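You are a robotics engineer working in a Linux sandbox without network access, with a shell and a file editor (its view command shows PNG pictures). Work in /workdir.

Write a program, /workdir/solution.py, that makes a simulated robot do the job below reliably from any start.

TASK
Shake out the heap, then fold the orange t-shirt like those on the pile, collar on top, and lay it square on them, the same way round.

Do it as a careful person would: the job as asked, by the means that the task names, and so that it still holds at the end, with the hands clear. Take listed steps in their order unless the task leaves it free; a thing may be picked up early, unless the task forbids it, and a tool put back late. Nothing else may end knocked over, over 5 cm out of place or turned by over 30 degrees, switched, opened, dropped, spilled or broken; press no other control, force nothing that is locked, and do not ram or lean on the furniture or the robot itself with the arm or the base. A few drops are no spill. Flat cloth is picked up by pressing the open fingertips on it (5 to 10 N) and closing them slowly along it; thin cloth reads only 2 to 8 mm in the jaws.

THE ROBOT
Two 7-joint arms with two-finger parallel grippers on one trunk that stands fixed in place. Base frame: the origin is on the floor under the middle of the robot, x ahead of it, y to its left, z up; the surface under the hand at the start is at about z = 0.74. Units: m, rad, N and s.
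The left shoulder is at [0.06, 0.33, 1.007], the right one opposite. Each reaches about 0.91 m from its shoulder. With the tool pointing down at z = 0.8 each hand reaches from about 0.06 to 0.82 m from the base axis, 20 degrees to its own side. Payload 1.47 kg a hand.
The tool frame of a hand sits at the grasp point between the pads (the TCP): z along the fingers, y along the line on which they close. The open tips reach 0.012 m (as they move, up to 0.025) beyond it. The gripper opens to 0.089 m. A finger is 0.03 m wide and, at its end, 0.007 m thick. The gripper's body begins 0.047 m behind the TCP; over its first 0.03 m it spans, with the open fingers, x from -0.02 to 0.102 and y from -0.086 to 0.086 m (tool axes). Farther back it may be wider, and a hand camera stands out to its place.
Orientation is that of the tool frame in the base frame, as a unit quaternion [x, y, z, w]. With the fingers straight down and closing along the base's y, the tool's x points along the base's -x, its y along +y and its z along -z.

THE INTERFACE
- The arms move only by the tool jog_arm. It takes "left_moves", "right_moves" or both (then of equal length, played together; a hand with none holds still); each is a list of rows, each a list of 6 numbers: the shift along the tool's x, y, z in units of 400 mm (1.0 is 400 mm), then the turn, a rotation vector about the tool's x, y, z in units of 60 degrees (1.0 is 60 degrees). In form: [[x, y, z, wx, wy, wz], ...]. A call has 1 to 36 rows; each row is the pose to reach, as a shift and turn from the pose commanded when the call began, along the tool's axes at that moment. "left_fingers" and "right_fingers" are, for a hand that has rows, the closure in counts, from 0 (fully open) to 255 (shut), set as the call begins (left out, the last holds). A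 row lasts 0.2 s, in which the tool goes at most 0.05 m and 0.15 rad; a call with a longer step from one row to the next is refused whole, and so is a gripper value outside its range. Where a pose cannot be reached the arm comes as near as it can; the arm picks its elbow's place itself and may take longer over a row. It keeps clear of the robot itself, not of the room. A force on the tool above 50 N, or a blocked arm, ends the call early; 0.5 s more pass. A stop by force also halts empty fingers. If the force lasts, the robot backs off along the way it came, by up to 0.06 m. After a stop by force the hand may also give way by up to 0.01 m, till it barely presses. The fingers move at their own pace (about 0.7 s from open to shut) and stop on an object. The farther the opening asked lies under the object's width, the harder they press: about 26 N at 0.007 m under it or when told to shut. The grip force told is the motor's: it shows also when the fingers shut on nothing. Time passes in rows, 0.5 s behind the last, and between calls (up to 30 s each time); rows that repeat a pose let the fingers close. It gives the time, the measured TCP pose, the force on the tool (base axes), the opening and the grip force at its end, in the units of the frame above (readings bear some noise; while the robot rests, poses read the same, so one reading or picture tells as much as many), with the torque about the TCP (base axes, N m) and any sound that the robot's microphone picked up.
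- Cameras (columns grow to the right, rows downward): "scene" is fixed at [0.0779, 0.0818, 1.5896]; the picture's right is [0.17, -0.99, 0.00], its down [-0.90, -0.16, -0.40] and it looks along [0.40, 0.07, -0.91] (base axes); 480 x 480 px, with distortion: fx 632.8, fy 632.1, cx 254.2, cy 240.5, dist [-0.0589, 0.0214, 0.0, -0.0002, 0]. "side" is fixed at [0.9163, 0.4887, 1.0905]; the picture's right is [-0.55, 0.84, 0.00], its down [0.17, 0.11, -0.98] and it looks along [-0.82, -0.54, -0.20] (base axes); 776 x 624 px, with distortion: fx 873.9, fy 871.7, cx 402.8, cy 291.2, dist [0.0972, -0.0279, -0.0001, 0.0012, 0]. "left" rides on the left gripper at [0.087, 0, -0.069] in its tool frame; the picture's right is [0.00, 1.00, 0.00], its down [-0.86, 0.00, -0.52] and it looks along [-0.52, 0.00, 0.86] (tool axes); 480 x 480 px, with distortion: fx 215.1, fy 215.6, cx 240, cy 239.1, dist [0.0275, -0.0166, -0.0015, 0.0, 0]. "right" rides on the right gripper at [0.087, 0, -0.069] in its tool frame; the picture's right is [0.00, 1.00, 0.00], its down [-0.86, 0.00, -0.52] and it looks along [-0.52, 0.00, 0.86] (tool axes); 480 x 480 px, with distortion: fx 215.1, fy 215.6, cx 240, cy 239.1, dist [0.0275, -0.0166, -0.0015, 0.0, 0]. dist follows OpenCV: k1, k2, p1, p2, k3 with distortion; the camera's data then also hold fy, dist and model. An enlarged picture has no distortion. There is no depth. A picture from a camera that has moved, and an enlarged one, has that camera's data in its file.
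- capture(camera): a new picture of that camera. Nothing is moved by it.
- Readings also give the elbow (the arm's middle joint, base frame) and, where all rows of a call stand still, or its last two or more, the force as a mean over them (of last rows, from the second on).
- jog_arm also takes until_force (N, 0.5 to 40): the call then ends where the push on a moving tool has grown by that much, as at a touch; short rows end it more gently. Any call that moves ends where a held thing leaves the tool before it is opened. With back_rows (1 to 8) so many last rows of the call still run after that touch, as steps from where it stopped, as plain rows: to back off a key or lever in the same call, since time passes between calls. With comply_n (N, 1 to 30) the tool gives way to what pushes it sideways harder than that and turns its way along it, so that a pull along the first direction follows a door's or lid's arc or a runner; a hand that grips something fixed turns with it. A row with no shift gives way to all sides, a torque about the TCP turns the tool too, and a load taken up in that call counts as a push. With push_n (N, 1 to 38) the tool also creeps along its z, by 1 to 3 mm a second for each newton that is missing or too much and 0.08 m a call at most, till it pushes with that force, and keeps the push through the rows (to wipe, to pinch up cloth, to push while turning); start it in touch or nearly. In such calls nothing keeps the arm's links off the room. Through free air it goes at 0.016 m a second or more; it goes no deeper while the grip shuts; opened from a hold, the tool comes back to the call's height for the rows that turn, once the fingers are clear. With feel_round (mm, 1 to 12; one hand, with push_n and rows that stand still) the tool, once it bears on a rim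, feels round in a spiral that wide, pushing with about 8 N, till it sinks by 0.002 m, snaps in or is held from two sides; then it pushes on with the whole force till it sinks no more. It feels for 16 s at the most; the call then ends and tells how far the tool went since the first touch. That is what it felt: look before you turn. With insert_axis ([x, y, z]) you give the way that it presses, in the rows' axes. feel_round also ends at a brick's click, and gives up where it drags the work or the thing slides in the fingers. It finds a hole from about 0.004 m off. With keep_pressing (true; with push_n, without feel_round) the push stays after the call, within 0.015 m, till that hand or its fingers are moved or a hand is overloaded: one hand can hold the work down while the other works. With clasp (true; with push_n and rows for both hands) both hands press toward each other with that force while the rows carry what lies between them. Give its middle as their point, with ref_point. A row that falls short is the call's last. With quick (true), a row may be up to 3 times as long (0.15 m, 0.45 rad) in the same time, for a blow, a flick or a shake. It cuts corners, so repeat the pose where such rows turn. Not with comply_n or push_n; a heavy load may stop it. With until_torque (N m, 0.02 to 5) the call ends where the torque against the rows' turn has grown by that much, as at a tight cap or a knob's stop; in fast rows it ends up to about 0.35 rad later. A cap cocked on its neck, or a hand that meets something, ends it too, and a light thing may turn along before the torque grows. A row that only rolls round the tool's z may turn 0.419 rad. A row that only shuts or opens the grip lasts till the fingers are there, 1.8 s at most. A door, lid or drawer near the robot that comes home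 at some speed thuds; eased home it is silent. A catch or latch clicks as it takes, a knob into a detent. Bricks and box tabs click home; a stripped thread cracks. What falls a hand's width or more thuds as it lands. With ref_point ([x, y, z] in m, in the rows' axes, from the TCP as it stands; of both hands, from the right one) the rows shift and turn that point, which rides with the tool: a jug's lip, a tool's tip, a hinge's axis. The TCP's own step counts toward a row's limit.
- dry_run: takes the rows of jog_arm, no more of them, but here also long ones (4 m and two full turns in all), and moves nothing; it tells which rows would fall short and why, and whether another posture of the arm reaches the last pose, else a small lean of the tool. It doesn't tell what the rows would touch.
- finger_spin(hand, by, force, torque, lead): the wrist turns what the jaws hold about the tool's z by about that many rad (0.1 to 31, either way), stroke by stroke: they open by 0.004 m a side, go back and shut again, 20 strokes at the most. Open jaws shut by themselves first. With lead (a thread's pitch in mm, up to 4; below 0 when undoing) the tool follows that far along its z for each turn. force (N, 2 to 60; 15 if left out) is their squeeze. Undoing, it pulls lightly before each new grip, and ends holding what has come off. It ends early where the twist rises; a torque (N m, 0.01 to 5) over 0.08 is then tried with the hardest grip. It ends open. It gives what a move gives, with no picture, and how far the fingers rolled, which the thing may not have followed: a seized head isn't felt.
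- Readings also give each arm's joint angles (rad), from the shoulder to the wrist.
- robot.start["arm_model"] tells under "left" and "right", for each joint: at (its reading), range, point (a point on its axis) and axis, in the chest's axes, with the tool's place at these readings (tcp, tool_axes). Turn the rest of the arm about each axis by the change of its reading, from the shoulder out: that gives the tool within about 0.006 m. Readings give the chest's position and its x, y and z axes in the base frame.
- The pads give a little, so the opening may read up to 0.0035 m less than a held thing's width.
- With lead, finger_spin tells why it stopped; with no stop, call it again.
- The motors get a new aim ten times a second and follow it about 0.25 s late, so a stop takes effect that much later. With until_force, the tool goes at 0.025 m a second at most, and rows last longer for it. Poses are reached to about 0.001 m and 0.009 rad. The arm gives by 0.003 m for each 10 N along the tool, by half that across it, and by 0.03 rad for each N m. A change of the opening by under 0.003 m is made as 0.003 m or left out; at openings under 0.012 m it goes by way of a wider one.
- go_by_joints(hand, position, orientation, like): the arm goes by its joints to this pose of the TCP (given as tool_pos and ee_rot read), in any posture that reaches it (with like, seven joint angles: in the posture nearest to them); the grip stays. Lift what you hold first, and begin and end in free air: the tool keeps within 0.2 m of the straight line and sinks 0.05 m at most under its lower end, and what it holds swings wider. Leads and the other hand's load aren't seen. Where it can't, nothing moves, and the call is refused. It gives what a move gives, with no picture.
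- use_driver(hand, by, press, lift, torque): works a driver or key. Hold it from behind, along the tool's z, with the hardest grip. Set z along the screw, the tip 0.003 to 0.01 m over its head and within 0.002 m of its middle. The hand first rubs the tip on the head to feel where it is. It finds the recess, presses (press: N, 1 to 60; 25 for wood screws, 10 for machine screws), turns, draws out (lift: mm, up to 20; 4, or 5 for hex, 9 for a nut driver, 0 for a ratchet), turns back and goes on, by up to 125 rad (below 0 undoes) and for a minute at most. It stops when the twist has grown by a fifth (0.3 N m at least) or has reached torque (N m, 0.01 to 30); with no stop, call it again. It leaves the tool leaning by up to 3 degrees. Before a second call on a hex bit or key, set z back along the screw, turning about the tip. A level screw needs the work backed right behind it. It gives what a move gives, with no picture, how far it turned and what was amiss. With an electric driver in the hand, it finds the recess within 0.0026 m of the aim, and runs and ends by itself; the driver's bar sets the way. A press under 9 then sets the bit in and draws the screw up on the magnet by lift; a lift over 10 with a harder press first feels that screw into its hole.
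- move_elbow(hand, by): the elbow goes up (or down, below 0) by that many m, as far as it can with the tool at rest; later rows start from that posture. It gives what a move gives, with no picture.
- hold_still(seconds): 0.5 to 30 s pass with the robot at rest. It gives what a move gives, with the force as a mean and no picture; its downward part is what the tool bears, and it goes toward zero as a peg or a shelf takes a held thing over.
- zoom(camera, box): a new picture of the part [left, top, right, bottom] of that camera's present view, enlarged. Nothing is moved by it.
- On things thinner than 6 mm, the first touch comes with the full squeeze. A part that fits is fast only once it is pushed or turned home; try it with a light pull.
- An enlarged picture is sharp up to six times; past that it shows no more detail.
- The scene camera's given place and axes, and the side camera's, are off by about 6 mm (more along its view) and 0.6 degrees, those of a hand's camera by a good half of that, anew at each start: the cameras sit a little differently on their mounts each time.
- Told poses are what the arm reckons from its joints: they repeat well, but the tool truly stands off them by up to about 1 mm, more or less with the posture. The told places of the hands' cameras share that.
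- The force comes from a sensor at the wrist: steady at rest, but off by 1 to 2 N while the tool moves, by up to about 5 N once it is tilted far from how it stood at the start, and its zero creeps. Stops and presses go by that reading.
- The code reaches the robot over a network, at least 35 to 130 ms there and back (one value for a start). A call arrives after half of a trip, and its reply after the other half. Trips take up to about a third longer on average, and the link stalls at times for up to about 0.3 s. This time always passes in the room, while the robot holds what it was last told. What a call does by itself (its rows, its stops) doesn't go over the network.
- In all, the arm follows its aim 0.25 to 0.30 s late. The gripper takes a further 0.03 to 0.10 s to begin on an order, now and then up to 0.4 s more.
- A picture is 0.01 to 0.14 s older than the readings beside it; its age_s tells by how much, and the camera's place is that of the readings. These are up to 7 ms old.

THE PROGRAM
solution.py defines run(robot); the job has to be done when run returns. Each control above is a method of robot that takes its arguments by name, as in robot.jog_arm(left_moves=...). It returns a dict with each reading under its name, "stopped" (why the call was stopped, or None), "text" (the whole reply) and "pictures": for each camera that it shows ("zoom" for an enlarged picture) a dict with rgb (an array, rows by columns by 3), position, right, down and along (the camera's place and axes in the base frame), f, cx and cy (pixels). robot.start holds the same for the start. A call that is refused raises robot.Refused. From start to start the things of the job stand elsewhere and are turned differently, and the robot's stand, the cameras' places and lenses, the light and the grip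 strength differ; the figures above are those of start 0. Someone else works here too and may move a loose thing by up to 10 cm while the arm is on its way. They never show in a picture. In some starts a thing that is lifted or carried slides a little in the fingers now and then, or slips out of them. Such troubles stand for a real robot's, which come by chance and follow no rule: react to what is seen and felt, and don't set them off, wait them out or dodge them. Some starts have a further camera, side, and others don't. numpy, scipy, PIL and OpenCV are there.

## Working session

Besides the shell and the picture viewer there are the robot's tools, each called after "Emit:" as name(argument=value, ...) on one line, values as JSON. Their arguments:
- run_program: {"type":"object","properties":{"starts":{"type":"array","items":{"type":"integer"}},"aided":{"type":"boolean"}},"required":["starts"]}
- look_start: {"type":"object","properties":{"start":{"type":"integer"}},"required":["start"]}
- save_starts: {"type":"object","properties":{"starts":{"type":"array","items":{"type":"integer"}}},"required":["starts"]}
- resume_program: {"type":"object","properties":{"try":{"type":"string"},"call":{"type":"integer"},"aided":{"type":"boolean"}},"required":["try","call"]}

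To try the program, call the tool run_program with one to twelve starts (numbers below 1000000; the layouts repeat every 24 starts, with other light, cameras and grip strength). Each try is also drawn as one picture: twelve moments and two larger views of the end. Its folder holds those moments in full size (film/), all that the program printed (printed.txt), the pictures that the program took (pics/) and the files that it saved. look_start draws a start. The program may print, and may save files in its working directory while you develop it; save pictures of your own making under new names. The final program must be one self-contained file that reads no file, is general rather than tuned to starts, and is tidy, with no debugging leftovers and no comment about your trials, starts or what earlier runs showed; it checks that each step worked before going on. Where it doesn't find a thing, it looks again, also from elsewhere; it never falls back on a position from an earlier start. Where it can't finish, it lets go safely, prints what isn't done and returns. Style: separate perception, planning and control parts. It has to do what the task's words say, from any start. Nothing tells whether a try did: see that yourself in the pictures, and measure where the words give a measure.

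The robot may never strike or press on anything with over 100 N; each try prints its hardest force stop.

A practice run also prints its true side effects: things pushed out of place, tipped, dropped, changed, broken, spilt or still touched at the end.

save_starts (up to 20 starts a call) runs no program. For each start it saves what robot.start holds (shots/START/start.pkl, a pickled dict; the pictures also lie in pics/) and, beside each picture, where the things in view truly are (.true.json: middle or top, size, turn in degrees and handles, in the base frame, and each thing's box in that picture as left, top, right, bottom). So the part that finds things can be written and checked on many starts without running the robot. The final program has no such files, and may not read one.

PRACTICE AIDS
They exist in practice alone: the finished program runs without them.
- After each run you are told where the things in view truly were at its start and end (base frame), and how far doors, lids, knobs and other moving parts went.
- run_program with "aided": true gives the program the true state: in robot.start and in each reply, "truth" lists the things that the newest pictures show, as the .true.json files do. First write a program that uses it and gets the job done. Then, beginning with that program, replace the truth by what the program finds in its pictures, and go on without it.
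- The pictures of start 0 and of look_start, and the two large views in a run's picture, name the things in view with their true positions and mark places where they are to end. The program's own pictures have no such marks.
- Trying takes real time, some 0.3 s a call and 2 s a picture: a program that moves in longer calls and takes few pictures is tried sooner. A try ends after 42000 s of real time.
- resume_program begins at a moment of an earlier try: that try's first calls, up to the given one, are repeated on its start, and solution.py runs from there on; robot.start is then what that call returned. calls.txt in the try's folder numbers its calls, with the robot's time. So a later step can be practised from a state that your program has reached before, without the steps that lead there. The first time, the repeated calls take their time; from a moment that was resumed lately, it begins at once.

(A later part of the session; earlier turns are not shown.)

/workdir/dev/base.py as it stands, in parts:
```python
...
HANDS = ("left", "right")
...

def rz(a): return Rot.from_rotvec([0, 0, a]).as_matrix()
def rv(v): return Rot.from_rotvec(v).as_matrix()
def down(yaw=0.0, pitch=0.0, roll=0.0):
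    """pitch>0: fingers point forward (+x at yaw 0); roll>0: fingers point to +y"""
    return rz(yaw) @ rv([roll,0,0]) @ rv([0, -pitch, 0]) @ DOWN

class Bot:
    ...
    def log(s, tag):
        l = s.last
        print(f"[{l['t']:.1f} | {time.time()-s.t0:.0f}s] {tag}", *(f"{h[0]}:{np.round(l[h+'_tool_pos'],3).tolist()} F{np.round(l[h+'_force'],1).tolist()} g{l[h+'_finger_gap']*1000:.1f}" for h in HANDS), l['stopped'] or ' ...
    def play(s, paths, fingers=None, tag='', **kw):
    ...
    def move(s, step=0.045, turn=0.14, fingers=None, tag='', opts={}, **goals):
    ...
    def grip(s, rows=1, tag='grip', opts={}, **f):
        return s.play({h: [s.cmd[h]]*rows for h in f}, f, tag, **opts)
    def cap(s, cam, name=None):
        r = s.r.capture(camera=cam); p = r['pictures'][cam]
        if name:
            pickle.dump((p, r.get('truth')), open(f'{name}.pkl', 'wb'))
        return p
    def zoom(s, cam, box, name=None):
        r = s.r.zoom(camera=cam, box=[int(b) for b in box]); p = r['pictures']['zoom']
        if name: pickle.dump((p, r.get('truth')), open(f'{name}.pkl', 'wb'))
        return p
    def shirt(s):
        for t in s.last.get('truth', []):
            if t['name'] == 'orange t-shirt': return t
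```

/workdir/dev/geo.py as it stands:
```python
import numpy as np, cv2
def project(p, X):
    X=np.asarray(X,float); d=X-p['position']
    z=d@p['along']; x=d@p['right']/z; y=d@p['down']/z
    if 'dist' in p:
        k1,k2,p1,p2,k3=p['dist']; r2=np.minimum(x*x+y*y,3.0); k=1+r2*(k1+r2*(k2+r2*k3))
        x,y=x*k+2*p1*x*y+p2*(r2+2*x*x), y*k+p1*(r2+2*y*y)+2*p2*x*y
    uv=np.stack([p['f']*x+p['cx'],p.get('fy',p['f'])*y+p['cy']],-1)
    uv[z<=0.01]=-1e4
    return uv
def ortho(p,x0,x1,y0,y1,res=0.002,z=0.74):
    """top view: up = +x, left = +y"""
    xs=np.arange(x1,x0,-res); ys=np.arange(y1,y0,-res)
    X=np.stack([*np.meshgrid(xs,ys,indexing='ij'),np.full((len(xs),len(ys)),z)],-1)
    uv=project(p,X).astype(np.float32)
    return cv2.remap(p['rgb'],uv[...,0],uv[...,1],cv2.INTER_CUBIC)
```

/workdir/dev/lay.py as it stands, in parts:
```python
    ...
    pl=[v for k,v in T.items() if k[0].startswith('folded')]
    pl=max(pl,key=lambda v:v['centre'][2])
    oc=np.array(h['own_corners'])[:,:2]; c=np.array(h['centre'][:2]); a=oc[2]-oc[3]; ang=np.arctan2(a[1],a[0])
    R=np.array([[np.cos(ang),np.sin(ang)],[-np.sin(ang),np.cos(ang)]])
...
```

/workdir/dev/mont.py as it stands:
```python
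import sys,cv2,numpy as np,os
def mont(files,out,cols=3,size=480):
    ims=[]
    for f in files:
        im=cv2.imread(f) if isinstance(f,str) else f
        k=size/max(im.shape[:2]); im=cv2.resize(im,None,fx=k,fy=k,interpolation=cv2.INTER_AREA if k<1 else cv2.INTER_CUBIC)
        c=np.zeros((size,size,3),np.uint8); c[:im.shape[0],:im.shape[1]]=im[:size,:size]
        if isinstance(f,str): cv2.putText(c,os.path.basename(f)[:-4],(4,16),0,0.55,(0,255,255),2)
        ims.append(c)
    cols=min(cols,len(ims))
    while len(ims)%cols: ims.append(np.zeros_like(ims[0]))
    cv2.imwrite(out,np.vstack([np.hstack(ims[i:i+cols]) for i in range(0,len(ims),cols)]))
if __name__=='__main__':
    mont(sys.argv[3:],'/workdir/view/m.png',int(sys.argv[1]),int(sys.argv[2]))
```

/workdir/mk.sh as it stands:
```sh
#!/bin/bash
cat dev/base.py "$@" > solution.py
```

View /workdir/view/m.png

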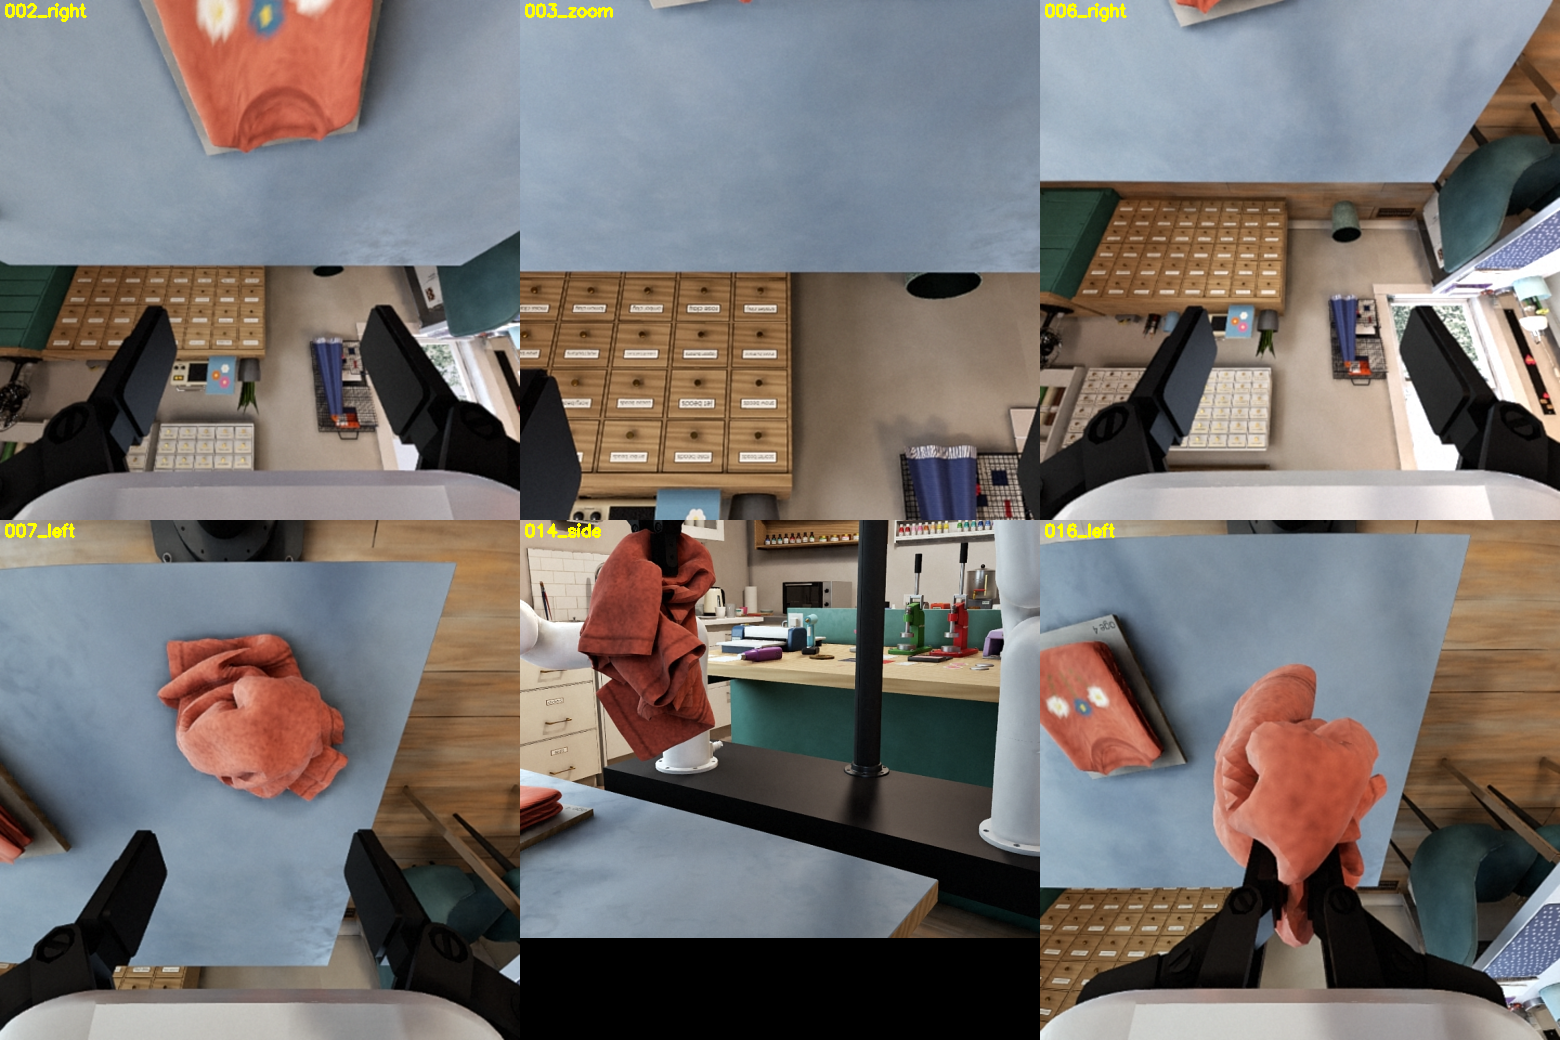

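```bash
cd /workdir; sed -i "s/pl=max(pl,key=lambda v:v\['centre'\]\[2\])/pl=max(pl,key=lambda v:v['centre'][2]) if pl else dict(centre=[np.nan]*3,yaw=np.nan)/" dev/lay.py; python3 dev/lay.py
```

```text
 0 near 0.26 left 0.27 | heap [0.394 0.091] ang 41 rel(0.14,0.18) | pile [0.497, -0.347] 11 nearrel 0.24 free 0.49 [[-0.036, -0.071], [-0.006, -0.004], [0.11, -0.008], [-0.094, -0.008], [0.063, 0.061]]
 1 near 0.45 left 0.06 | heap [ 0.583 -0.126] ang 32 rel(0.13,0.19) | pile [nan, nan] nan nearrel nan free nan [[-0.036, -0.07], [-0.007, -0.004], [0.11, -0.008], [-0.095, -0.008], [0.062, 0.06]]
 2 near 0.35 left 0.12 | heap [ 0.481 -0.057] ang 27 rel(0.13,0.17) | pile [0.553, -0.487] -29 nearrel 0.20 free 0.44 [[-0.037, -0.071], [-0.007, -0.004], [0.11, -0.008], [-0.095, -0.008], [0.062, 0.061]]
 3 near 0.30 left 0.11 | heap [ 0.5   -0.076] ang 33 rel(0.20,0.19) | pile [nan, nan] nan nearrel nan free nan [[-0.036, -0.07], [-0.007, -0.003], [0.11, -0.007], [-0.095, -0.007], [0.062, 0.061]]
 4 near 0.22 left 0.11 | heap [ 0.378 -0.086] ang 39 rel(0.16,0.20) | pile [0.415, -0.535] 16 nearrel 0.20 free 0.50 [[-0.037, -0.071], [-0.007, -0.005], [0.11, -0.008], [-0.094, -0.008], [0.062, 0.06]]
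 5 near 0.39 left 0.22 | heap [0.634 0.09 ] ang 41 rel(0.24,0.13) | pile [nan, nan] nan nearrel nan free nan 
 6 near 0.40 left 0.12 | heap [ 0.545 -0.043] ang 9 rel(0.15,0.17) | pile [0.578, -0.485] -2 nearrel 0.18 free 0.49 
 7 near 0.22 left 0.12 | heap [ 0.434 -0.052] ang 6 rel(0.21,0.17) | pile [0.435, -0.423] -10 nearrel 0.22 free 0.41 
 8 near 0.30 left 0.12 | heap [ 0.517 -0.058] ang 26 rel(0.22,0.18) | pile [nan, nan] nan nearrel nan free nan 
 9 near 0.26 left 0.16 | heap [0.424 0.049] ang 39 rel(0.16,0.11) | pile [0.494, -0.485] -3 nearrel 0.23 free 0.53 
10 near 0.35 left 0.07 | heap [ 0.605 -0.088] ang 39 rel(0.25,0.16) | pile [0.565, -0.483] 17 nearrel 0.21 free 0.41 
11 near 0.40 left 0.12 | heap [0.598 0.012] ang 29 rel(0.19,0.10) | pile [0.651, -0.478] -17 nearrel 0.25 free 0.45 
12 near 0.30 left 0.06 | heap [ 0.547 -0.048] ang 22 rel(0.25,0.11) | pile [0.524, -0.505] -27 nearrel 0.22 free 0.41 
13 near 0.30 left 0.12 | heap [ 0.509 -0.079] ang 53 rel(0.20,0.20) | pile [0.551, -0.483] -24 nearrel 0.25 free 0.44 
14 near 0.31 left 0.11 | heap [ 0.463 -0.087] ang 17 rel(0.15,0.19) | pile [0.509, -0.467] -17 nearrel 0.20 free 0.43 
15 near 0.40 left 0.21 | heap [0.617 0.073] ang 49 rel(0.22,0.14) | pile [nan, nan] nan nearrel nan free nan 
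16 near 0.25 left 0.17 | heap [0.475 0.053] ang 33 rel(0.22,0.12) | pile [0.497, -0.404] 15 nearrel 0.24 free 0.44 
17 near 0.30 left 0.01 | heap [ 0.45  -0.111] ang 41 rel(0.15,0.12) | pile [0.493, -0.583] -6 nearrel 0.19 free 0.47 
18 near 0.30 left 0.02 | heap [ 0.406 -0.127] ang 31 rel(0.11,0.14) | pile [0.534, -0.53] 19 nearrel 0.24 free 0.40 
19 near 0.40 left 0.51 | heap [0.601 0.385] ang 42 rel(0.20,0.13) | pile [0.622, -0.086] 16 nearrel 0.23 free 0.46 
20 near 0.25 left 0.04 | heap [ 0.396 -0.129] ang 19 rel(0.15,0.17) | pile [0.435, -0.588] 16 nearrel 0.19 free 0.49 
21 near 0.35 left -0.21 | heap [ 0.475 -0.125] ang 31 rel(0.12,-0.08) | pile [0.601, -0.629] 2 nearrel 0.25 free 0.31 
22 near 0.40 left 0.06 | heap [ 0.623 -0.131] ang 25 rel(0.22,0.19) | pile [0.63, -0.511] -8 nearrel 0.23 free 0.45 
23 near 0.25 left 0.06 | heap [ 0.379 -0.111] ang 45 rel(0.13,0.17) | pile [0.567, -0.474] 6 nearrel 0.31 free 0.41 
```

View /workdir/view/m.png

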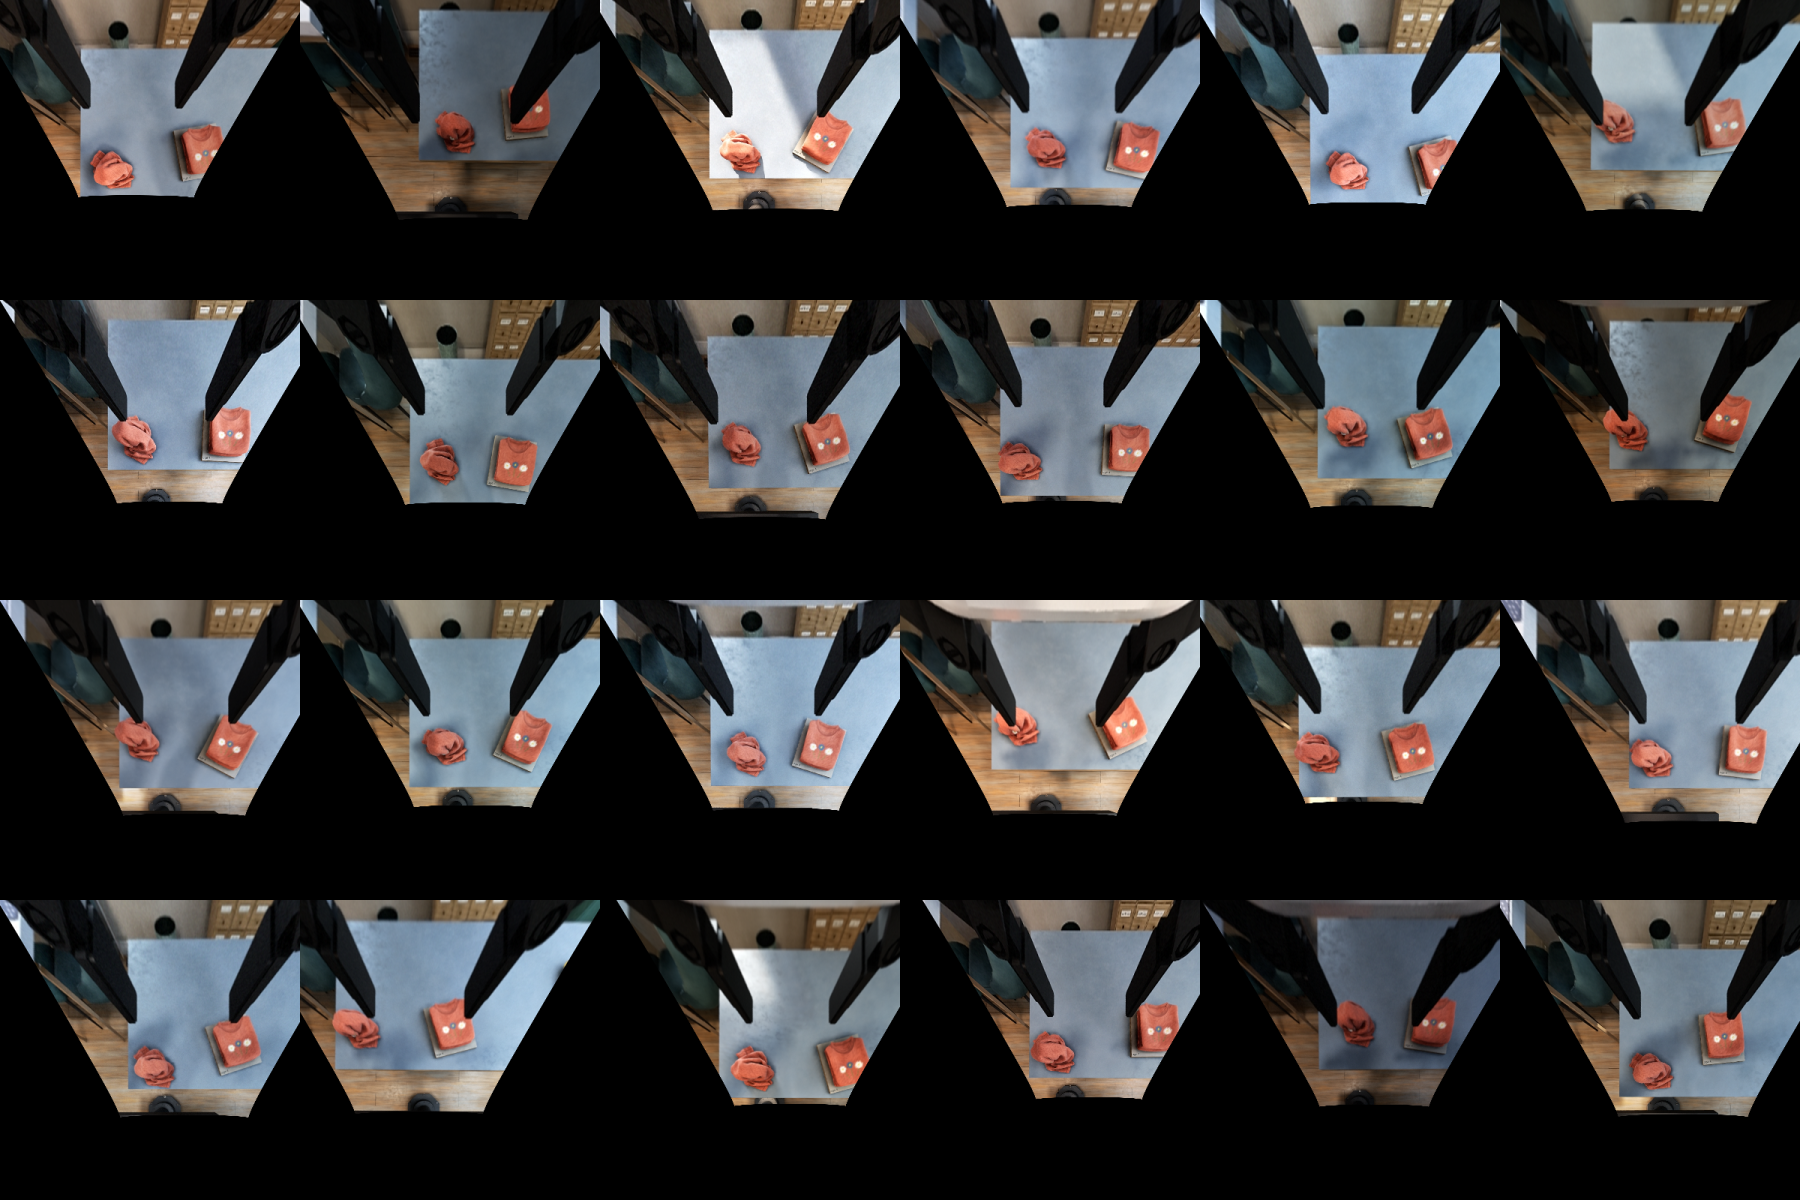

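```bash
cd /workdir; cat > dev/e2.py <<'E'
CAM = np.array([0.087,0,-0.069]); TILT=0.5425
def cam_pose(pos, yaw=0.0, pitch=0.0):
    R = down(yaw, pitch-TILT)
    return np.array(pos)-R@CAM, R
def run(robot):
    b = Bot(robot); print('wall', time.time())
    c = np.array(b.shirt()['centre'])
    b.move(left=cam_pose([c[0]-0.05,c[1],1.2],0,0.1), right=cam_pose([0.45,c[1]-0.45,1.2],0,0.1), tag='over')
    print(b.last['text'])
    b.cap('left','heap0'); b.zoom('left',[160,160,320,320],'heapz')
    b.cap('right','pile0'); b.zoom('right',[130,130,350,350],'pilez')
    for k in range(0,256,32):
        b.grip(right=k); print(k,b.last['right_finger_gap'])
    b.cap('right','shut')
    print('wall', time.time())
E
./mk.sh dev/e2.py
```

```text
(no output)
```

Emit:
run_program(starts=[0,2,7,22], aided=true)

```text
start 0: the program ran to its end; ended at 13 s after 14 calls; force stops 0; side effects: none; picture: runs/004_start0/film.png
truly, at the start (base frame, m): orange t-shirt middle [0.394, 0.091, 0.772], its own corners (two of the hem, then the upper outer ends) [[0.414, 0.014, 0.741], [0.392, 0.084, 0.741], [0.482, 0.158, 0.741], [0.329, 0.023, 0.741]], the middle of its top edge [0.401, 0.178, 0.745], 21% lying open; folded orange t-shirt middle [0.497, -0.347, 0.783], turned -79.0 degrees; folded orange t-shirt middle [0.495, -0.351, 0.762], turned -80.0 degrees
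truly, at the end (base frame, m): orange t-shirt middle [0.394, 0.091, 0.772], its own corners (two of the hem, then the upper outer ends) [[0.414, 0.014, 0.741], [0.392, 0.084, 0.741], [0.482, 0.158, 0.741], [0.329, 0.023, 0.741]], the middle of its top edge [0.401, 0.178, 0.745], 21% lying open; folded orange t-shirt middle [0.497, -0.347, 0.783], turned -79.0 degrees; folded orange t-shirt middle [0.495, -0.351, 0.762], turned -80.0 degrees; pile board middle [0.492, -0.351, 0.746], turned -80.0 degrees
wall 1798439950.8286226
[3.2 | 8s] over l:[0.393, 0.091, 1.1] F[0.5, 0.5, -0.5] g88.9 r:[0.499, -0.357, 1.101] F[-0.2, 0.0, 0.1] g88.9 
t: 3.2
left_tool_pos: [0.3928, 0.0906, 1.1005]
left_ee_rot: [0.0, 0.976, -0.001, -0.218]
left_force: [0.5, 0.5, -0.5]
left_moment: [-0.07, 0.09, 0.04]
left_finger_gap: 0.0889
left_grip_force: 0.0
left_joint angles: [1.325, 0.162, -0.93, 1.517, 0.307, 1.932, -2.717]
left_elbow: [0.1198, 0.264, 1.2908]
right_tool_pos: [0.4993, -0.3571, 1.1008]
right_ee_rot: [-0.002, 0.976, 0.0, -0.219]
right_force: [-0.2, 0.0, 0.1]
right_moment: [0.0, -0.03, 0.0]
right_finger_gap: 0.0889
right_grip_force: 0.1
right_joint angles: [-0.529, 0.349, 0.642, 1.25, -0.171, 2.047, -3.06]
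right_elbow: [0.197, -0.373, 1.2681]
left joints allow a turn about the tool's z of: [0.349, -6.283]
right joints allow a turn about the tool's z of: [6.283, 0.0]
chest position: [-0.0, -0.0001, 1.0071]
chest axes: [[1.0, 0.0, 0.0], [0.0, 1.0, 0.0], [0.0, 0.0, 1.0]]
[5.4 | 18s] grip l:[0.393, 0.091, 1.1] F[0.5, 0.4, -0.4] g88.9 r:[0.5, -0.359, 1.1] F[0.0, -0.1, -0.1] g88.9 
0 0.0889
[6.5 | 21s] grip l:[0.393, 0.091, 1.1] F[0.5, 0.4, -0.4] g88.9 r:[0.499, -0.359, 1.1] F[-0.3, 0.1, 0.1] g78.1 
32 0.0781
[7.5 | 23s] grip l:[0.393, 0.091, 1.1] F[0.5, 0.5, -0.5] g88.9 r:[0.499, -0.359, 1.1] F[-0.2, 0.0, -0.1] g67.0 
64 0.067
[8.6 | 25s] grip l:[0.393, 0.091, 1.1] F[0.5, 0.5, -0.6] g88.9 r:[0.499, -0.359, 1.1] F[-0.3, 0.3, -0.1] g56.2 
96 0.0562
[9.7 | 28s] grip l:[0.393, 0.091, 1.1] F[0.4, 0.4, -0.6] g88.9 r:[0.499, -0.359, 1.1] F[-0.2, 0.1, 0.2] g43.9 
128 0.0439
[10.8 | 31s] grip l:[0.393, 0.091, 1.1] F[0.3, 0.6, -0.5] g88.9 r:[0.499, -0.359, 1.1] F[-0.2, 0.1, -0.2] g32.8 
160 0.0328
[11.8 | 34s] grip l:[0.393, 0.091, 1.1] F[0.6, 0.5, -0.5] g88.9 r:[0.499, -0.359, 1.1] F[0.1, 0.2, -0.1] g22.0 
192 0.022
[12.9 | 37s] grip l:[0.393, 0.091, 1.1] F[0.4, 0.5, -0.5] g88.9 r:[0.499, -0.359, 1.1] F[-0.2, 0.1, -0.2] g10.8 
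224 0.0108
wall 1798439989.4782376

start 2: the program ran to its end; ended at 11 s after 14 calls; force stops 0; side effects: none; picture: runs/004_start2/film.png
truly, at the start (base frame, m): orange t-shirt middle [0.481, -0.057, 0.772], its own corners (two of the hem, then the upper outer ends) [[0.48, -0.137, 0.741], [0.477, -0.064, 0.741], [0.583, -0.015, 0.741], [0.4, -0.107, 0.741]], the middle of its top edge [0.509, 0.025, 0.745], 21% lying open; folded orange t-shirt middle [0.553, -0.487, 0.783], turned -119.0 degrees; folded orange t-shirt middle [0.549, -0.488, 0.762], turned -120.0 degrees; pile board middle [0.547, -0.486, 0.746], turned -120.0 degrees
truly, at the end (base frame, m): orange t-shirt middle [0.481, -0.057, 0.772], its own corners (two of the hem, then the upper outer ends) [[0.48, -0.137, 0.741], [0.477, -0.064, 0.741], [0.583, -0.015, 0.741], [0.4, -0.107, 0.741]], the middle of its top edge [0.509, 0.025, 0.745], 21% lying open; folded orange t-shirt middle [0.553, -0.487, 0.783], turned -119.0 degrees; folded orange t-shirt middle [0.549, -0.488, 0.762], turned -120.0 degrees; pile board middle [0.547, -0.486, 0.746], turned -120.0 degrees
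wall 1798439950.583357
[2.1 | 5s] over l:[0.479, -0.031, 1.093] F[0.1, 0.3, 0.1] g88.8 r:[0.499, -0.506, 1.101] F[0.1, 1.1, -0.3] g88.8 
t: 2.1
left_tool_pos: [0.4791, -0.0309, 1.0934]
left_ee_rot: [-0.002, 0.981, 0.0, -0.193]
left_force: [0.1, 0.3, 0.1]
left_moment: [-0.02, -0.02, -0.01]
left_finger_gap: 0.0888
left_grip_force: 0.2
left_joint angles: [0.567, 0.827, 0.108, 0.442, 0.187, 2.18, -2.402]
left_elbow: [0.269, 0.1901, 1.167]
left hand out of reach, approached as far as the arm can: row 7 (row 7: the arm is stretched; short by 0.026 m and 0.052 rad)
right_tool_pos: [0.4994, -0.5064, 1.1007]
right_ee_rot: [-0.001, 0.976, 0.001, -0.219]
right_force: [0.1, 1.1, -0.3]
right_moment: [-0.12, 0.02, 0.06]
right_finger_gap: 0.0888
right_grip_force: 0.1
right_joint angles: [2.149, -0.778, -1.735, 1.016, -0.764, 2.292, -3.056]
right_elbow: [0.2191, -0.479, 1.2098]
left joints allow a turn about the tool's z of: [0.698, -5.585]
right joints allow a turn about the tool's z of: [6.283, 0.0]
chest position: [0.0002, 0.0002, 1.007]
chest axes: [[1.0, -0.0001, -0.0001], [0.0001, 1.0, -0.0002], [0.0001, 0.0002, 1.0]]
[3.3 | 13s] grip l:[0.479, -0.031, 1.094] F[-0.2, 0.3, 0.0] g88.8 r:[0.499, -0.507, 1.1] F[-0.2, 1.0, -0.4] g88.8 
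0 0.0888
[4.4 | 15s] grip l:[0.479, -0.031, 1.094] F[0.1, 0.2, 0.0] g88.8 r:[0.499, -0.507, 1.1] F[-0.1, 1.0, -0.3] g78.0 
32 0.078
[5.4 | 18s] grip l:[0.479, -0.031, 1.094] F[0.2, -0.1, 0.2] g88.8 r:[0.499, -0.506, 1.1] F[-0.1, 1.0, -0.3] g66.9 
64 0.0669
[6.4 | 20s] grip l:[0.479, -0.031, 1.094] F[0.0, 0.5, 0.5] g88.8 r:[0.499, -0.506, 1.1] F[-0.1, 1.1, -0.4] g56.1 
96 0.0561
[7.4 | 22s] grip l:[0.479, -0.031, 1.094] F[-0.1, 0.2, 0.4] g88.8 r:[0.499, -0.506, 1.1] F[-0.2, 1.0, -0.4] g44.1 
128 0.0441
[8.4 | 24s] grip l:[0.479, -0.031, 1.094] F[0.2, 0.5, 0.5] g88.8 r:[0.499, -0.506, 1.1] F[-0.1, 1.0, -0.4] g32.7 
160 0.0327
[9.4 | 27s] grip l:[0.479, -0.031, 1.094] F[0.2, 0.5, 0.2] g88.8 r:[0.499, -0.506, 1.1] F[-0.1, 1.0, -0.4] g21.9 
192 0.0219
[10.4 | 30s] grip l:[0.479, -0.031, 1.094] F[-0.3, 0.2, 0.1] g88.8 r:[0.499, -0.506, 1.1] F[-0.2, 1.1, -0.4] g10.8 
224 0.0108
wall 1798439982.0084527

start 7: the program ran to its end; ended at 10 s after 14 calls; force stops 0; side effects: none; picture: runs/004_start7/film.png
truly, at the start (base frame, m): orange t-shirt middle [0.434, -0.052, 0.772], its own corners (two of the hem, then the upper outer ends) [[0.406, -0.126, 0.741], [0.428, -0.056, 0.741], [0.544, -0.047, 0.741], [0.341, -0.07, 0.741]], the middle of its top edge [0.488, 0.016, 0.745], 20% lying open; folded orange t-shirt middle [0.435, -0.423, 0.783], turned -100.0 degrees; folded orange t-shirt middle [0.432, -0.425, 0.762], turned -101.0 degrees; pile board middle [0.429, -0.424, 0.746], turned -100.0 degrees
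truly, at the end (base frame, m): orange t-shirt middle [0.434, -0.052, 0.772], its own corners (two of the hem, then the upper outer ends) [[0.406, -0.126, 0.741], [0.428, -0.056, 0.741], [0.544, -0.047, 0.741], [0.341, -0.07, 0.741]], the middle of its top edge [0.488, 0.016, 0.745], 20% lying open; folded orange t-shirt middle [0.435, -0.423, 0.783], turned -100.0 degrees; folded orange t-shirt middle [0.432, -0.425, 0.762], turned -101.0 degrees; pile board middle [0.429, -0.424, 0.746], turned -100.0 degrees
wall 1798439949.3741581
[2.3 | 5s] over l:[0.433, -0.052, 1.101] F[-0.4, 0.2, 0.3] g88.8 r:[0.499, -0.502, 1.1] F[0.1, 0.1, 0.9] g88.8 
t: 2.3
left_tool_pos: [0.4329, -0.0519, 1.1013]
left_ee_rot: [0.001, 0.976, 0.001, -0.219]
left_force: [-0.4, 0.2, 0.3]
left_moment: [-0.01, -0.07, 0.01]
left_finger_gap: 0.0888
left_grip_force: 0.1
left_joint angles: [0.833, 0.681, -0.414, 0.712, 0.532, 2.149, -2.478]
left_elbow: [0.225, 0.1799, 1.2041]
right_tool_pos: [0.4988, -0.5017, 1.0999]
right_ee_rot: [-0.002, 0.976, 0.004, -0.22]
right_force: [0.1, 0.1, 0.9]
right_moment: [-0.01, -0.02, -0.01]
right_finger_gap: 0.0888
right_grip_force: 0.1
right_joint angles: [2.147, -0.761, -1.761, 1.031, -0.731, 2.276, -3.058]
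right_elbow: [0.2172, -0.4771, 1.2118]
left joints allow a turn about the tool's z of: [0.524, -5.585]
right joints allow a turn about the tool's z of: [6.283, 0.0]
chest position: [-0.0003, 0.0004, 1.007]
chest axes: [[1.0, 0.0, 0.0001], [0.0, 1.0, -0.0002], [-0.0001, 0.0002, 1.0]]
[3.4 | 13s] grip l:[0.433, -0.052, 1.1] F[-0.2, 0.3, 0.0] g88.8 r:[0.499, -0.501, 1.1] F[0.3, -0.1, 0.7] g88.8 
0 0.0888
[4.4 | 15s] grip l:[0.433, -0.052, 1.1] F[-0.1, 0.2, 0.0] g88.8 r:[0.499, -0.501, 1.1] F[0.1, -0.1, 0.6] g78.0 
32 0.078
[5.4 | 18s] grip l:[0.433, -0.052, 1.1] F[0.0, 0.2, -0.1] g88.8 r:[0.499, -0.501, 1.1] F[0.3, -0.1, 0.7] g66.8 
64 0.0668
[6.4 | 21s] grip l:[0.433, -0.052, 1.1] F[-0.1, 0.3, -0.1] g88.8 r:[0.499, -0.501, 1.1] F[0.2, 0.0, 0.6] g55.9 
96 0.0559
[7.3 | 23s] grip l:[0.433, -0.052, 1.1] F[-0.1, 0.2, 0.0] g88.8 r:[0.499, -0.501, 1.1] F[0.4, -0.1, 0.6] g43.9 
128 0.0439
[8.3 | 26s] grip l:[0.433, -0.052, 1.1] F[-0.1, 0.1, 0.0] g88.8 r:[0.499, -0.501, 1.1] F[0.4, -0.2, 0.6] g32.9 
160 0.0329
[9.3 | 28s] grip l:[0.433, -0.052, 1.1] F[-0.2, 0.1, -0.1] g88.8 r:[0.499, -0.501, 1.1] F[0.2, 0.0, 0.5] g22.1 
192 0.0221
[10.3 | 30s] grip l:[0.433, -0.052, 1.1] F[0.0, 0.2, 0.1] g88.8 r:[0.499, -0.501, 1.1] F[0.3, -0.1, 0.5] g10.8 
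224 0.0108
wall 1798439980.6572306

start 22: the program ran to its end; ended at 10 s after 14 calls; force stops 0; side effects: none; picture: runs/004_start22/film.png
truly, at the start (base frame, m): orange t-shirt middle [0.623, -0.131, 0.772], its own corners (two of the hem, then the upper outer ends) [[0.62, -0.21, 0.741], [0.619, -0.138, 0.741], [0.726, -0.092, 0.741], [0.541, -0.178, 0.741]], the middle of its top edge [0.654, -0.05, 0.745], 20% lying open; folded orange t-shirt middle [0.63, -0.511, 0.783], turned -98.0 degrees
truly, at the end (base frame, m): orange t-shirt middle [0.623, -0.131, 0.772], its own corners (two of the hem, then the upper outer ends) [[0.62, -0.21, 0.741], [0.619, -0.138, 0.741], [0.726, -0.092, 0.741], [0.541, -0.178, 0.741]], the middle of its top edge [0.654, -0.05, 0.745], 20% lying open; folded orange t-shirt middle [0.63, -0.511, 0.783], turned -98.0 degrees; folded orange t-shirt middle [0.627, -0.514, 0.762], turned -100.0 degrees; pile board middle [0.624, -0.513, 0.746], turned -99.0 degrees
wall 1798439949.3502946
[2.3 | 8s] over l:[0.517, -0.026, 1.087] F[0.3, -0.2, 0.2] g88.8 r:[0.468, -0.463, 1.078] F[-0.1, 0.3, -0.1] g88.8 
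t: 2.3
left_tool_pos: [0.5171, -0.0261, 1.0871]
left_ee_rot: [0.002, 0.992, 0.002, -0.127]
left_force: [0.3, -0.2, 0.2]
left_moment: [0.04, 0.03, -0.02]
left_finger_gap: 0.0888
left_grip_force: 0.2
left_joint angles: [0.611, 0.845, -0.073, 0.414, 0.215, 2.094, -2.503]
left_elbow: [0.27, 0.1879, 1.162]
left hand out of reach, approached as far as the arm can: row 6 (row 6: the arm is stretched; short by 0.031 m and 0.035 rad)
right_tool_pos: [0.4676, -0.4627, 1.0785]
right_ee_rot: [-0.001, 0.989, 0.0, -0.148]
right_force: [-0.1, 0.3, -0.1]
right_moment: [-0.04, -0.01, 0.02]
right_finger_gap: 0.0888
right_grip_force: 0.1
right_joint angles: [1.698, -0.728, -1.4, 1.541, -0.648, 1.997, -2.887]
right_elbow: [0.1349, -0.51, 1.2321]
left joints allow a turn about the tool's z of: [0.524, -5.585]
right joints allow a turn about the tool's z of: [6.283, -0.524]
chest position: [0.0, -0.0001, 1.0071]
chest axes: [[1.0, 0.0, 0.0], [0.0, 1.0, 0.0], [0.0, 0.0, 1.0]]
[3.4 | 17s] grip l:[0.517, -0.026, 1.087] F[0.3, -0.4, -0.1] g88.8 r:[0.468, -0.462, 1.078] F[-0.1, -0.1, 0.1] g88.8 
0 0.0888
[4.4 | 19s] grip l:[0.517, -0.026, 1.087] F[0.2, -0.3, 0.0] g88.8 r:[0.468, -0.462, 1.078] F[0.0, -0.1, 0.0] g78.0 
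32 0.078
[5.4 | 21s] grip l:[0.517, -0.026, 1.087] F[0.3, -0.2, 0.0] g88.8 r:[0.468, -0.462, 1.078] F[-0.2, 0.1, 0.2] g66.8 
64 0.0668
[6.4 | 24s] grip l:[0.517, -0.026, 1.087] F[0.2, -0.3, -0.1] g88.8 r:[0.468, -0.462, 1.078] F[0.0, 0.0, 0.2] g56.0 
96 0.056
[7.4 | 27s] grip l:[0.517, -0.026, 1.087] F[0.2, -0.3, 0.0] g88.8 r:[0.468, -0.462, 1.078] F[0.1, 0.1, 0.0] g44.0 
128 0.044
[8.4 | 29s] grip l:[0.517, -0.026, 1.087] F[0.1, -0.2, -0.1] g88.8 r:[0.468, -0.462, 1.078] F[-0.1, 0.2, 0.2] g32.8 
160 0.0328
[9.4 | 32s] grip l:[0.517, -0.026, 1.087] F[0.2, -0.3, 0.0] g88.8 r:[0.468, -0.462, 1.078] F[-0.2, 0.2, 0.1] g22.0 
192 0.022
[10.3 | 34s] grip l:[0.517, -0.026, 1.087] F[0.3, -0.3, 0.0] g88.8 r:[0.468, -0.462, 1.078] F[-0.3, 0.2, 0.0] g10.8 
224 0.0108
wall 1798439984.9134736
```

```bash
cd /workdir; cat > dev/hz.py <<'E'
import pickle,sys,numpy as np,cv2
sys.path.insert(0,'dev')
from geo import *; from mont import mont
ims=[]
for s in (0,7):
    p,t=pickle.load(open(f'runs/004_start{s}/heapz.pkl','rb'))
    h=t[0]; im=cv2.resize(p['rgb'][...,::-1],None,fx=2,fy=2,interpolation=cv2.INTER_CUBIC)
    for n,q in zip(('h0','h1','s2','s3','neck'),project(p,h['own_corners']+[h['neck']])):
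        cv2.circle(im,tuple((q*2).astype(int)),4,(0,255,0),-1); cv2.putText(im,n,tuple((q*2).astype(int)),0,.7,(0,255,0),2)
    ims.append(im)
for s in (2,7):
    p,t=pickle.load(open(f'runs/004_start{s}/pilez.pkl','rb')); ims.append(p['rgb'][...,::-1])
mont(ims,'view/m.png',2,720)
E
python3 dev/hz.py
```

```text
(no output)
```

View /workdir/view/m.png

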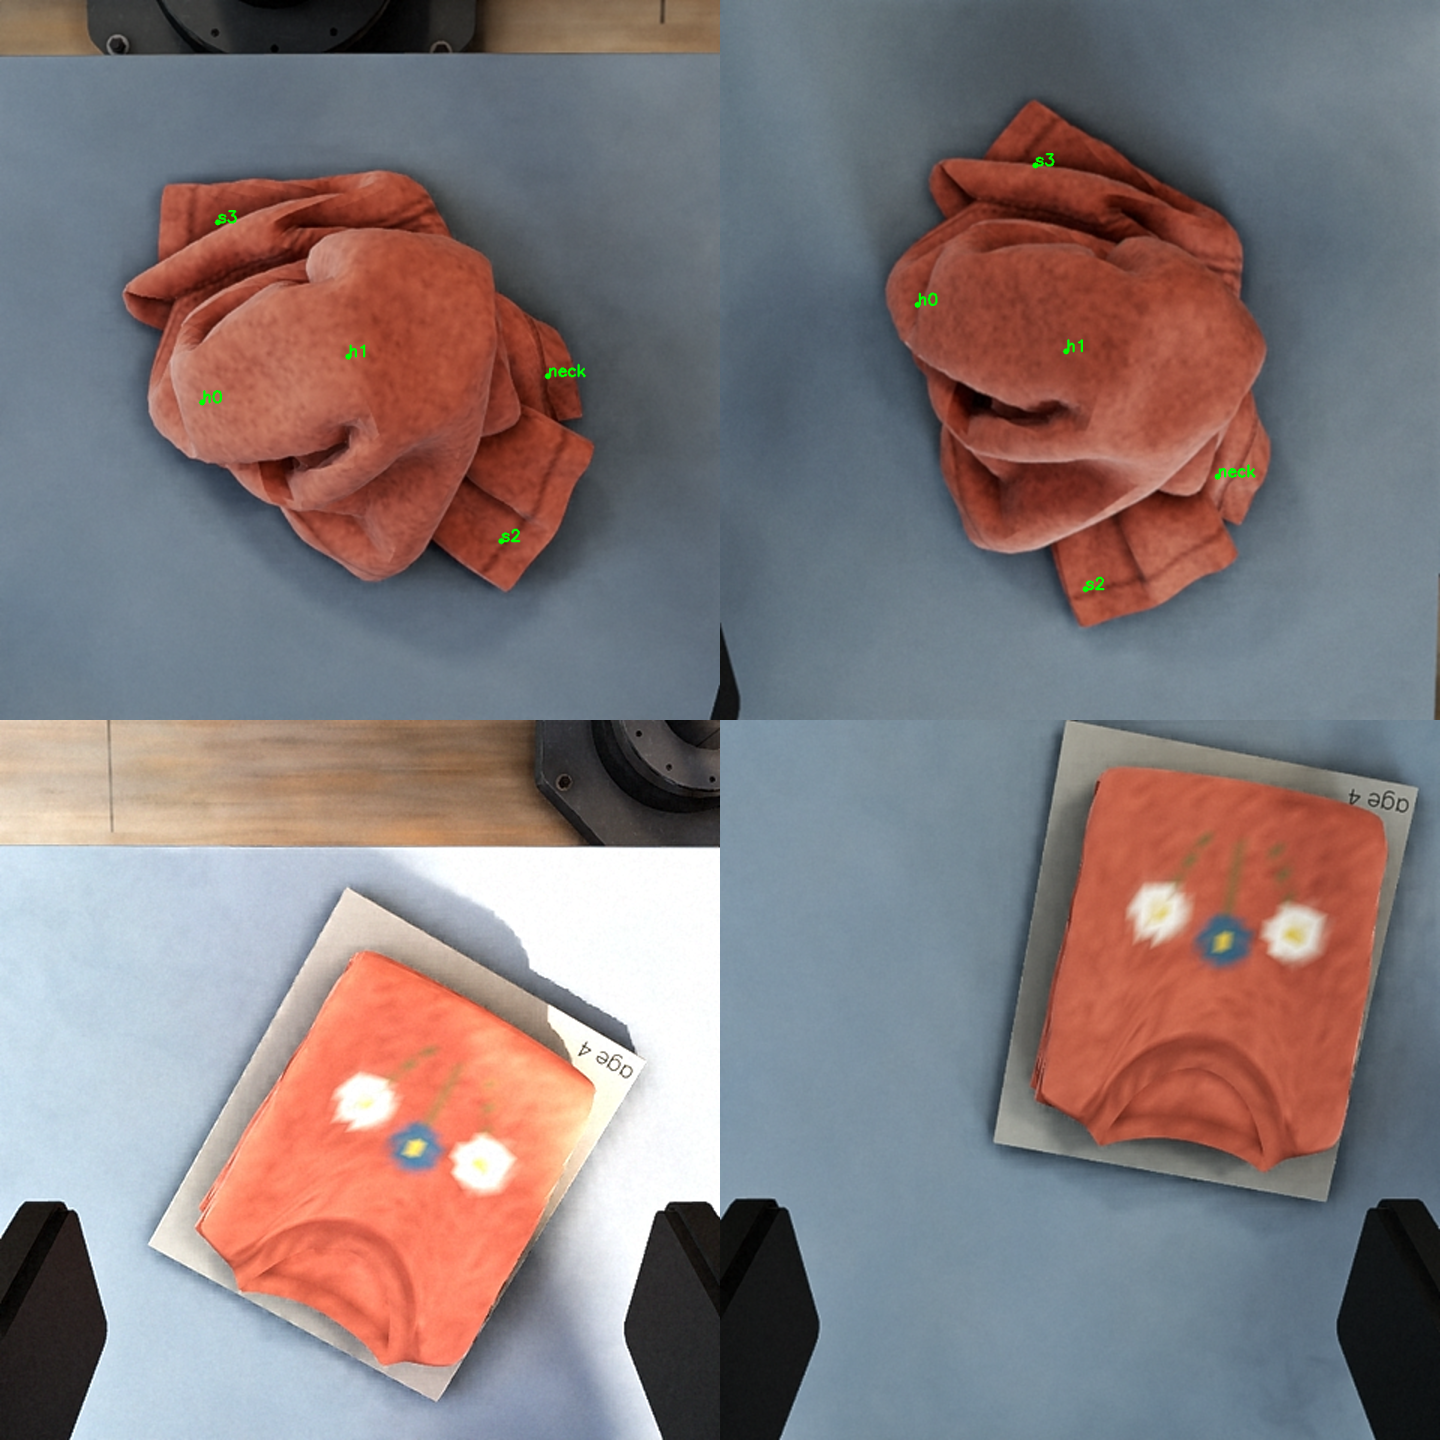

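```bash
cd /workdir; python3 - <<'E'
s=open('dev/base.py').read()
s=s.replace("""        print(f"[{l['t']""","""        say(f"[{l['t']""").replace("l['stopped'] or '')","l['stopped'] or '', *[x for x in l['text'].split('\\n') if 'reach' in x or 'sound' in x])")
s=s.replace("def rz(a)","""def say(*a):
    with open('log.txt','a') as f: print(*a,file=f)
CAM = np.array([0.087,0,-0.069]); TILT=0.5425
SH={'left':np.array([0.06,0.33]),'right':np.array([0.06,-0.33])}
def flip(yaw=0.0, pitch=0.0, roll=0.0):
    return down(yaw,pitch,roll)@rz(math.pi)
def unit(a): return np.array([math.cos(a),math.sin(a),0.0])
def cnt(w): return int(round(255*(1-w/0.089)))
def rz(a)""",1)
s+='''    def tr(s,tag=''):
        t=s.shirt()
        if t: say('   TRUTH',tag,t['centre'],t['own_corners'],'neck',t['neck'],'open',t['lies_open'],'top',t['top_z'])
    def flipover(s, goals, fingers=None):
        paths={}
        for h in goals:
            p,R=s.cmd[h]; sg=-1 if h=='left' else 1
            paths[h]=[(p,R@rz(sg*k*math.pi/8)) for k in range(1,9)]
        s.play(paths,fingers,'flip')
'''
open('dev/base.py','w').write(s)
E
cat > dev/e3.py <<'E'
LAY={(394,91):(0,.26,.27),(378,-86):(4,.22,.11),(434,-52):(7,.22,.12),(475,53):(16,.25,.17),(424,49):(9,.26,.16),(463,-87):(14,.31,.11),(509,-79):(13,.3,.12),(517,-58):(8,.3,.12)}
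def run(robot):
    b = Bot(robot); t=b.shirt(); c=np.array(t['centre'])
    s,near,left=LAY[(round(c[0]*1000),round(c[1]*1000))]
    oc=np.array(t['own_corners']); ang=math.atan2(*(oc[2]-oc[3])[1::-1]); R=rz(ang)
    gl=oc[2]+R@[0.0,0.005,0]; gr=oc[3]+R@[-0.01,0.011,0]
    yl=ang+math.radians(16-90); yr=ang+math.radians(52-90)
    var={0:0,4:1,7:2,16:0,9:1,14:2,13:0,8:1}[s]; w={0:.04,4:.04,7:.04,16:.06,9:.06,14:.06,13:.03,8:.03}[s]
    b.flipover(HANDS,{h:cnt(w) for h in HANDS})
    def at(g,z): return [g[0],g[1],z]
    b.move(left=[(at(gl,.93),flip(yl)),(at(gl,.78),None)],right=[(at(gr,.93),flip(yr)),(at(gr,.78),None)],tag='over')
    for h,g in (('left',gl),('right',gr)):
        b.move(**{h:(at(g,.75),None)},opts=dict(until_force=4),tag='touch')
    b.cap('left'); b.cap('right')
    if var==0: b.grip(rows=4,left=255,right=255,opts=dict(push_n=7))
    elif var==1:
        for k in (0.66,0.33,0): b.grip(rows=1,left=cnt(w*k),right=cnt(w*k),opts=dict(push_n=7))
    else: b.grip(rows=1,left=255,right=255)
    b.cap('left'); b.cap('right')
    yc=left-0.22; xc=near+0.3
    b.move(left=[(at(gl,.85),None),([xc,yc+.2,1.25],flip(0,.4))],right=[(at(gr,.85),None),([xc,yc-.2,1.25],flip(0,.4))],tag='up')
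    for cam in ('left','right','side','scene'): b.cap(cam)
    b.tr()
    for d in (.22,.24,.25):
        b.move(left=([xc,yc+d,1.25],None),right=([xc,yc-d,1.25],None),tag='spread'); b.tr()
        if abs(b.last['left_force'][1]-b.last['right_force'][1])>4: break
    paths={h:[(b.cmd[h][0]+np.array(o),b.cmd[h][1]) for o in ([.06,0,.06],[.06,0,.06],[-.04,0,-.03],[-.04,0,-.03],[.06,0,.06],[.06,0,.06],[0,0,0],[0,0,0],[0,0,0],[0,0,0])] for h in HANDS}
    b.play(paths,quick=True,tag='shake'); b.tr()
    for cam in ('left','right','side','scene'): b.cap(cam)
    b.move(**{h:[([near+.45,yc+sg*d,1.17],flip(0,.6)),([near+.1,yc+sg*d,.80],flip(0,.2)),([near+.06,yc+sg*d,.775],flip(0,0))] for h,sg in (('left',1),('right',-1))},tag='lay'); b.tr()
    b.grip(left=cnt(.04),right=cnt(.04))
    b.move(left=[(at(b.cmd['left'][0],.85),None),([near+.15,yc+.1,1.2],flip(0,.54))],right=[(at(b.cmd['right'][0],.85),None),([near+.1,yc-.3,1.2],flip(0,.54))],tag='away'); b.tr()
    b.cap('left','flat_l'); b.cap('right','flat_r'); b.zoom('left',[90,90,390,390],'flat_z'); b.cap('scene')
E
./mk.sh dev/e3.py
```

```text
(no output)
```

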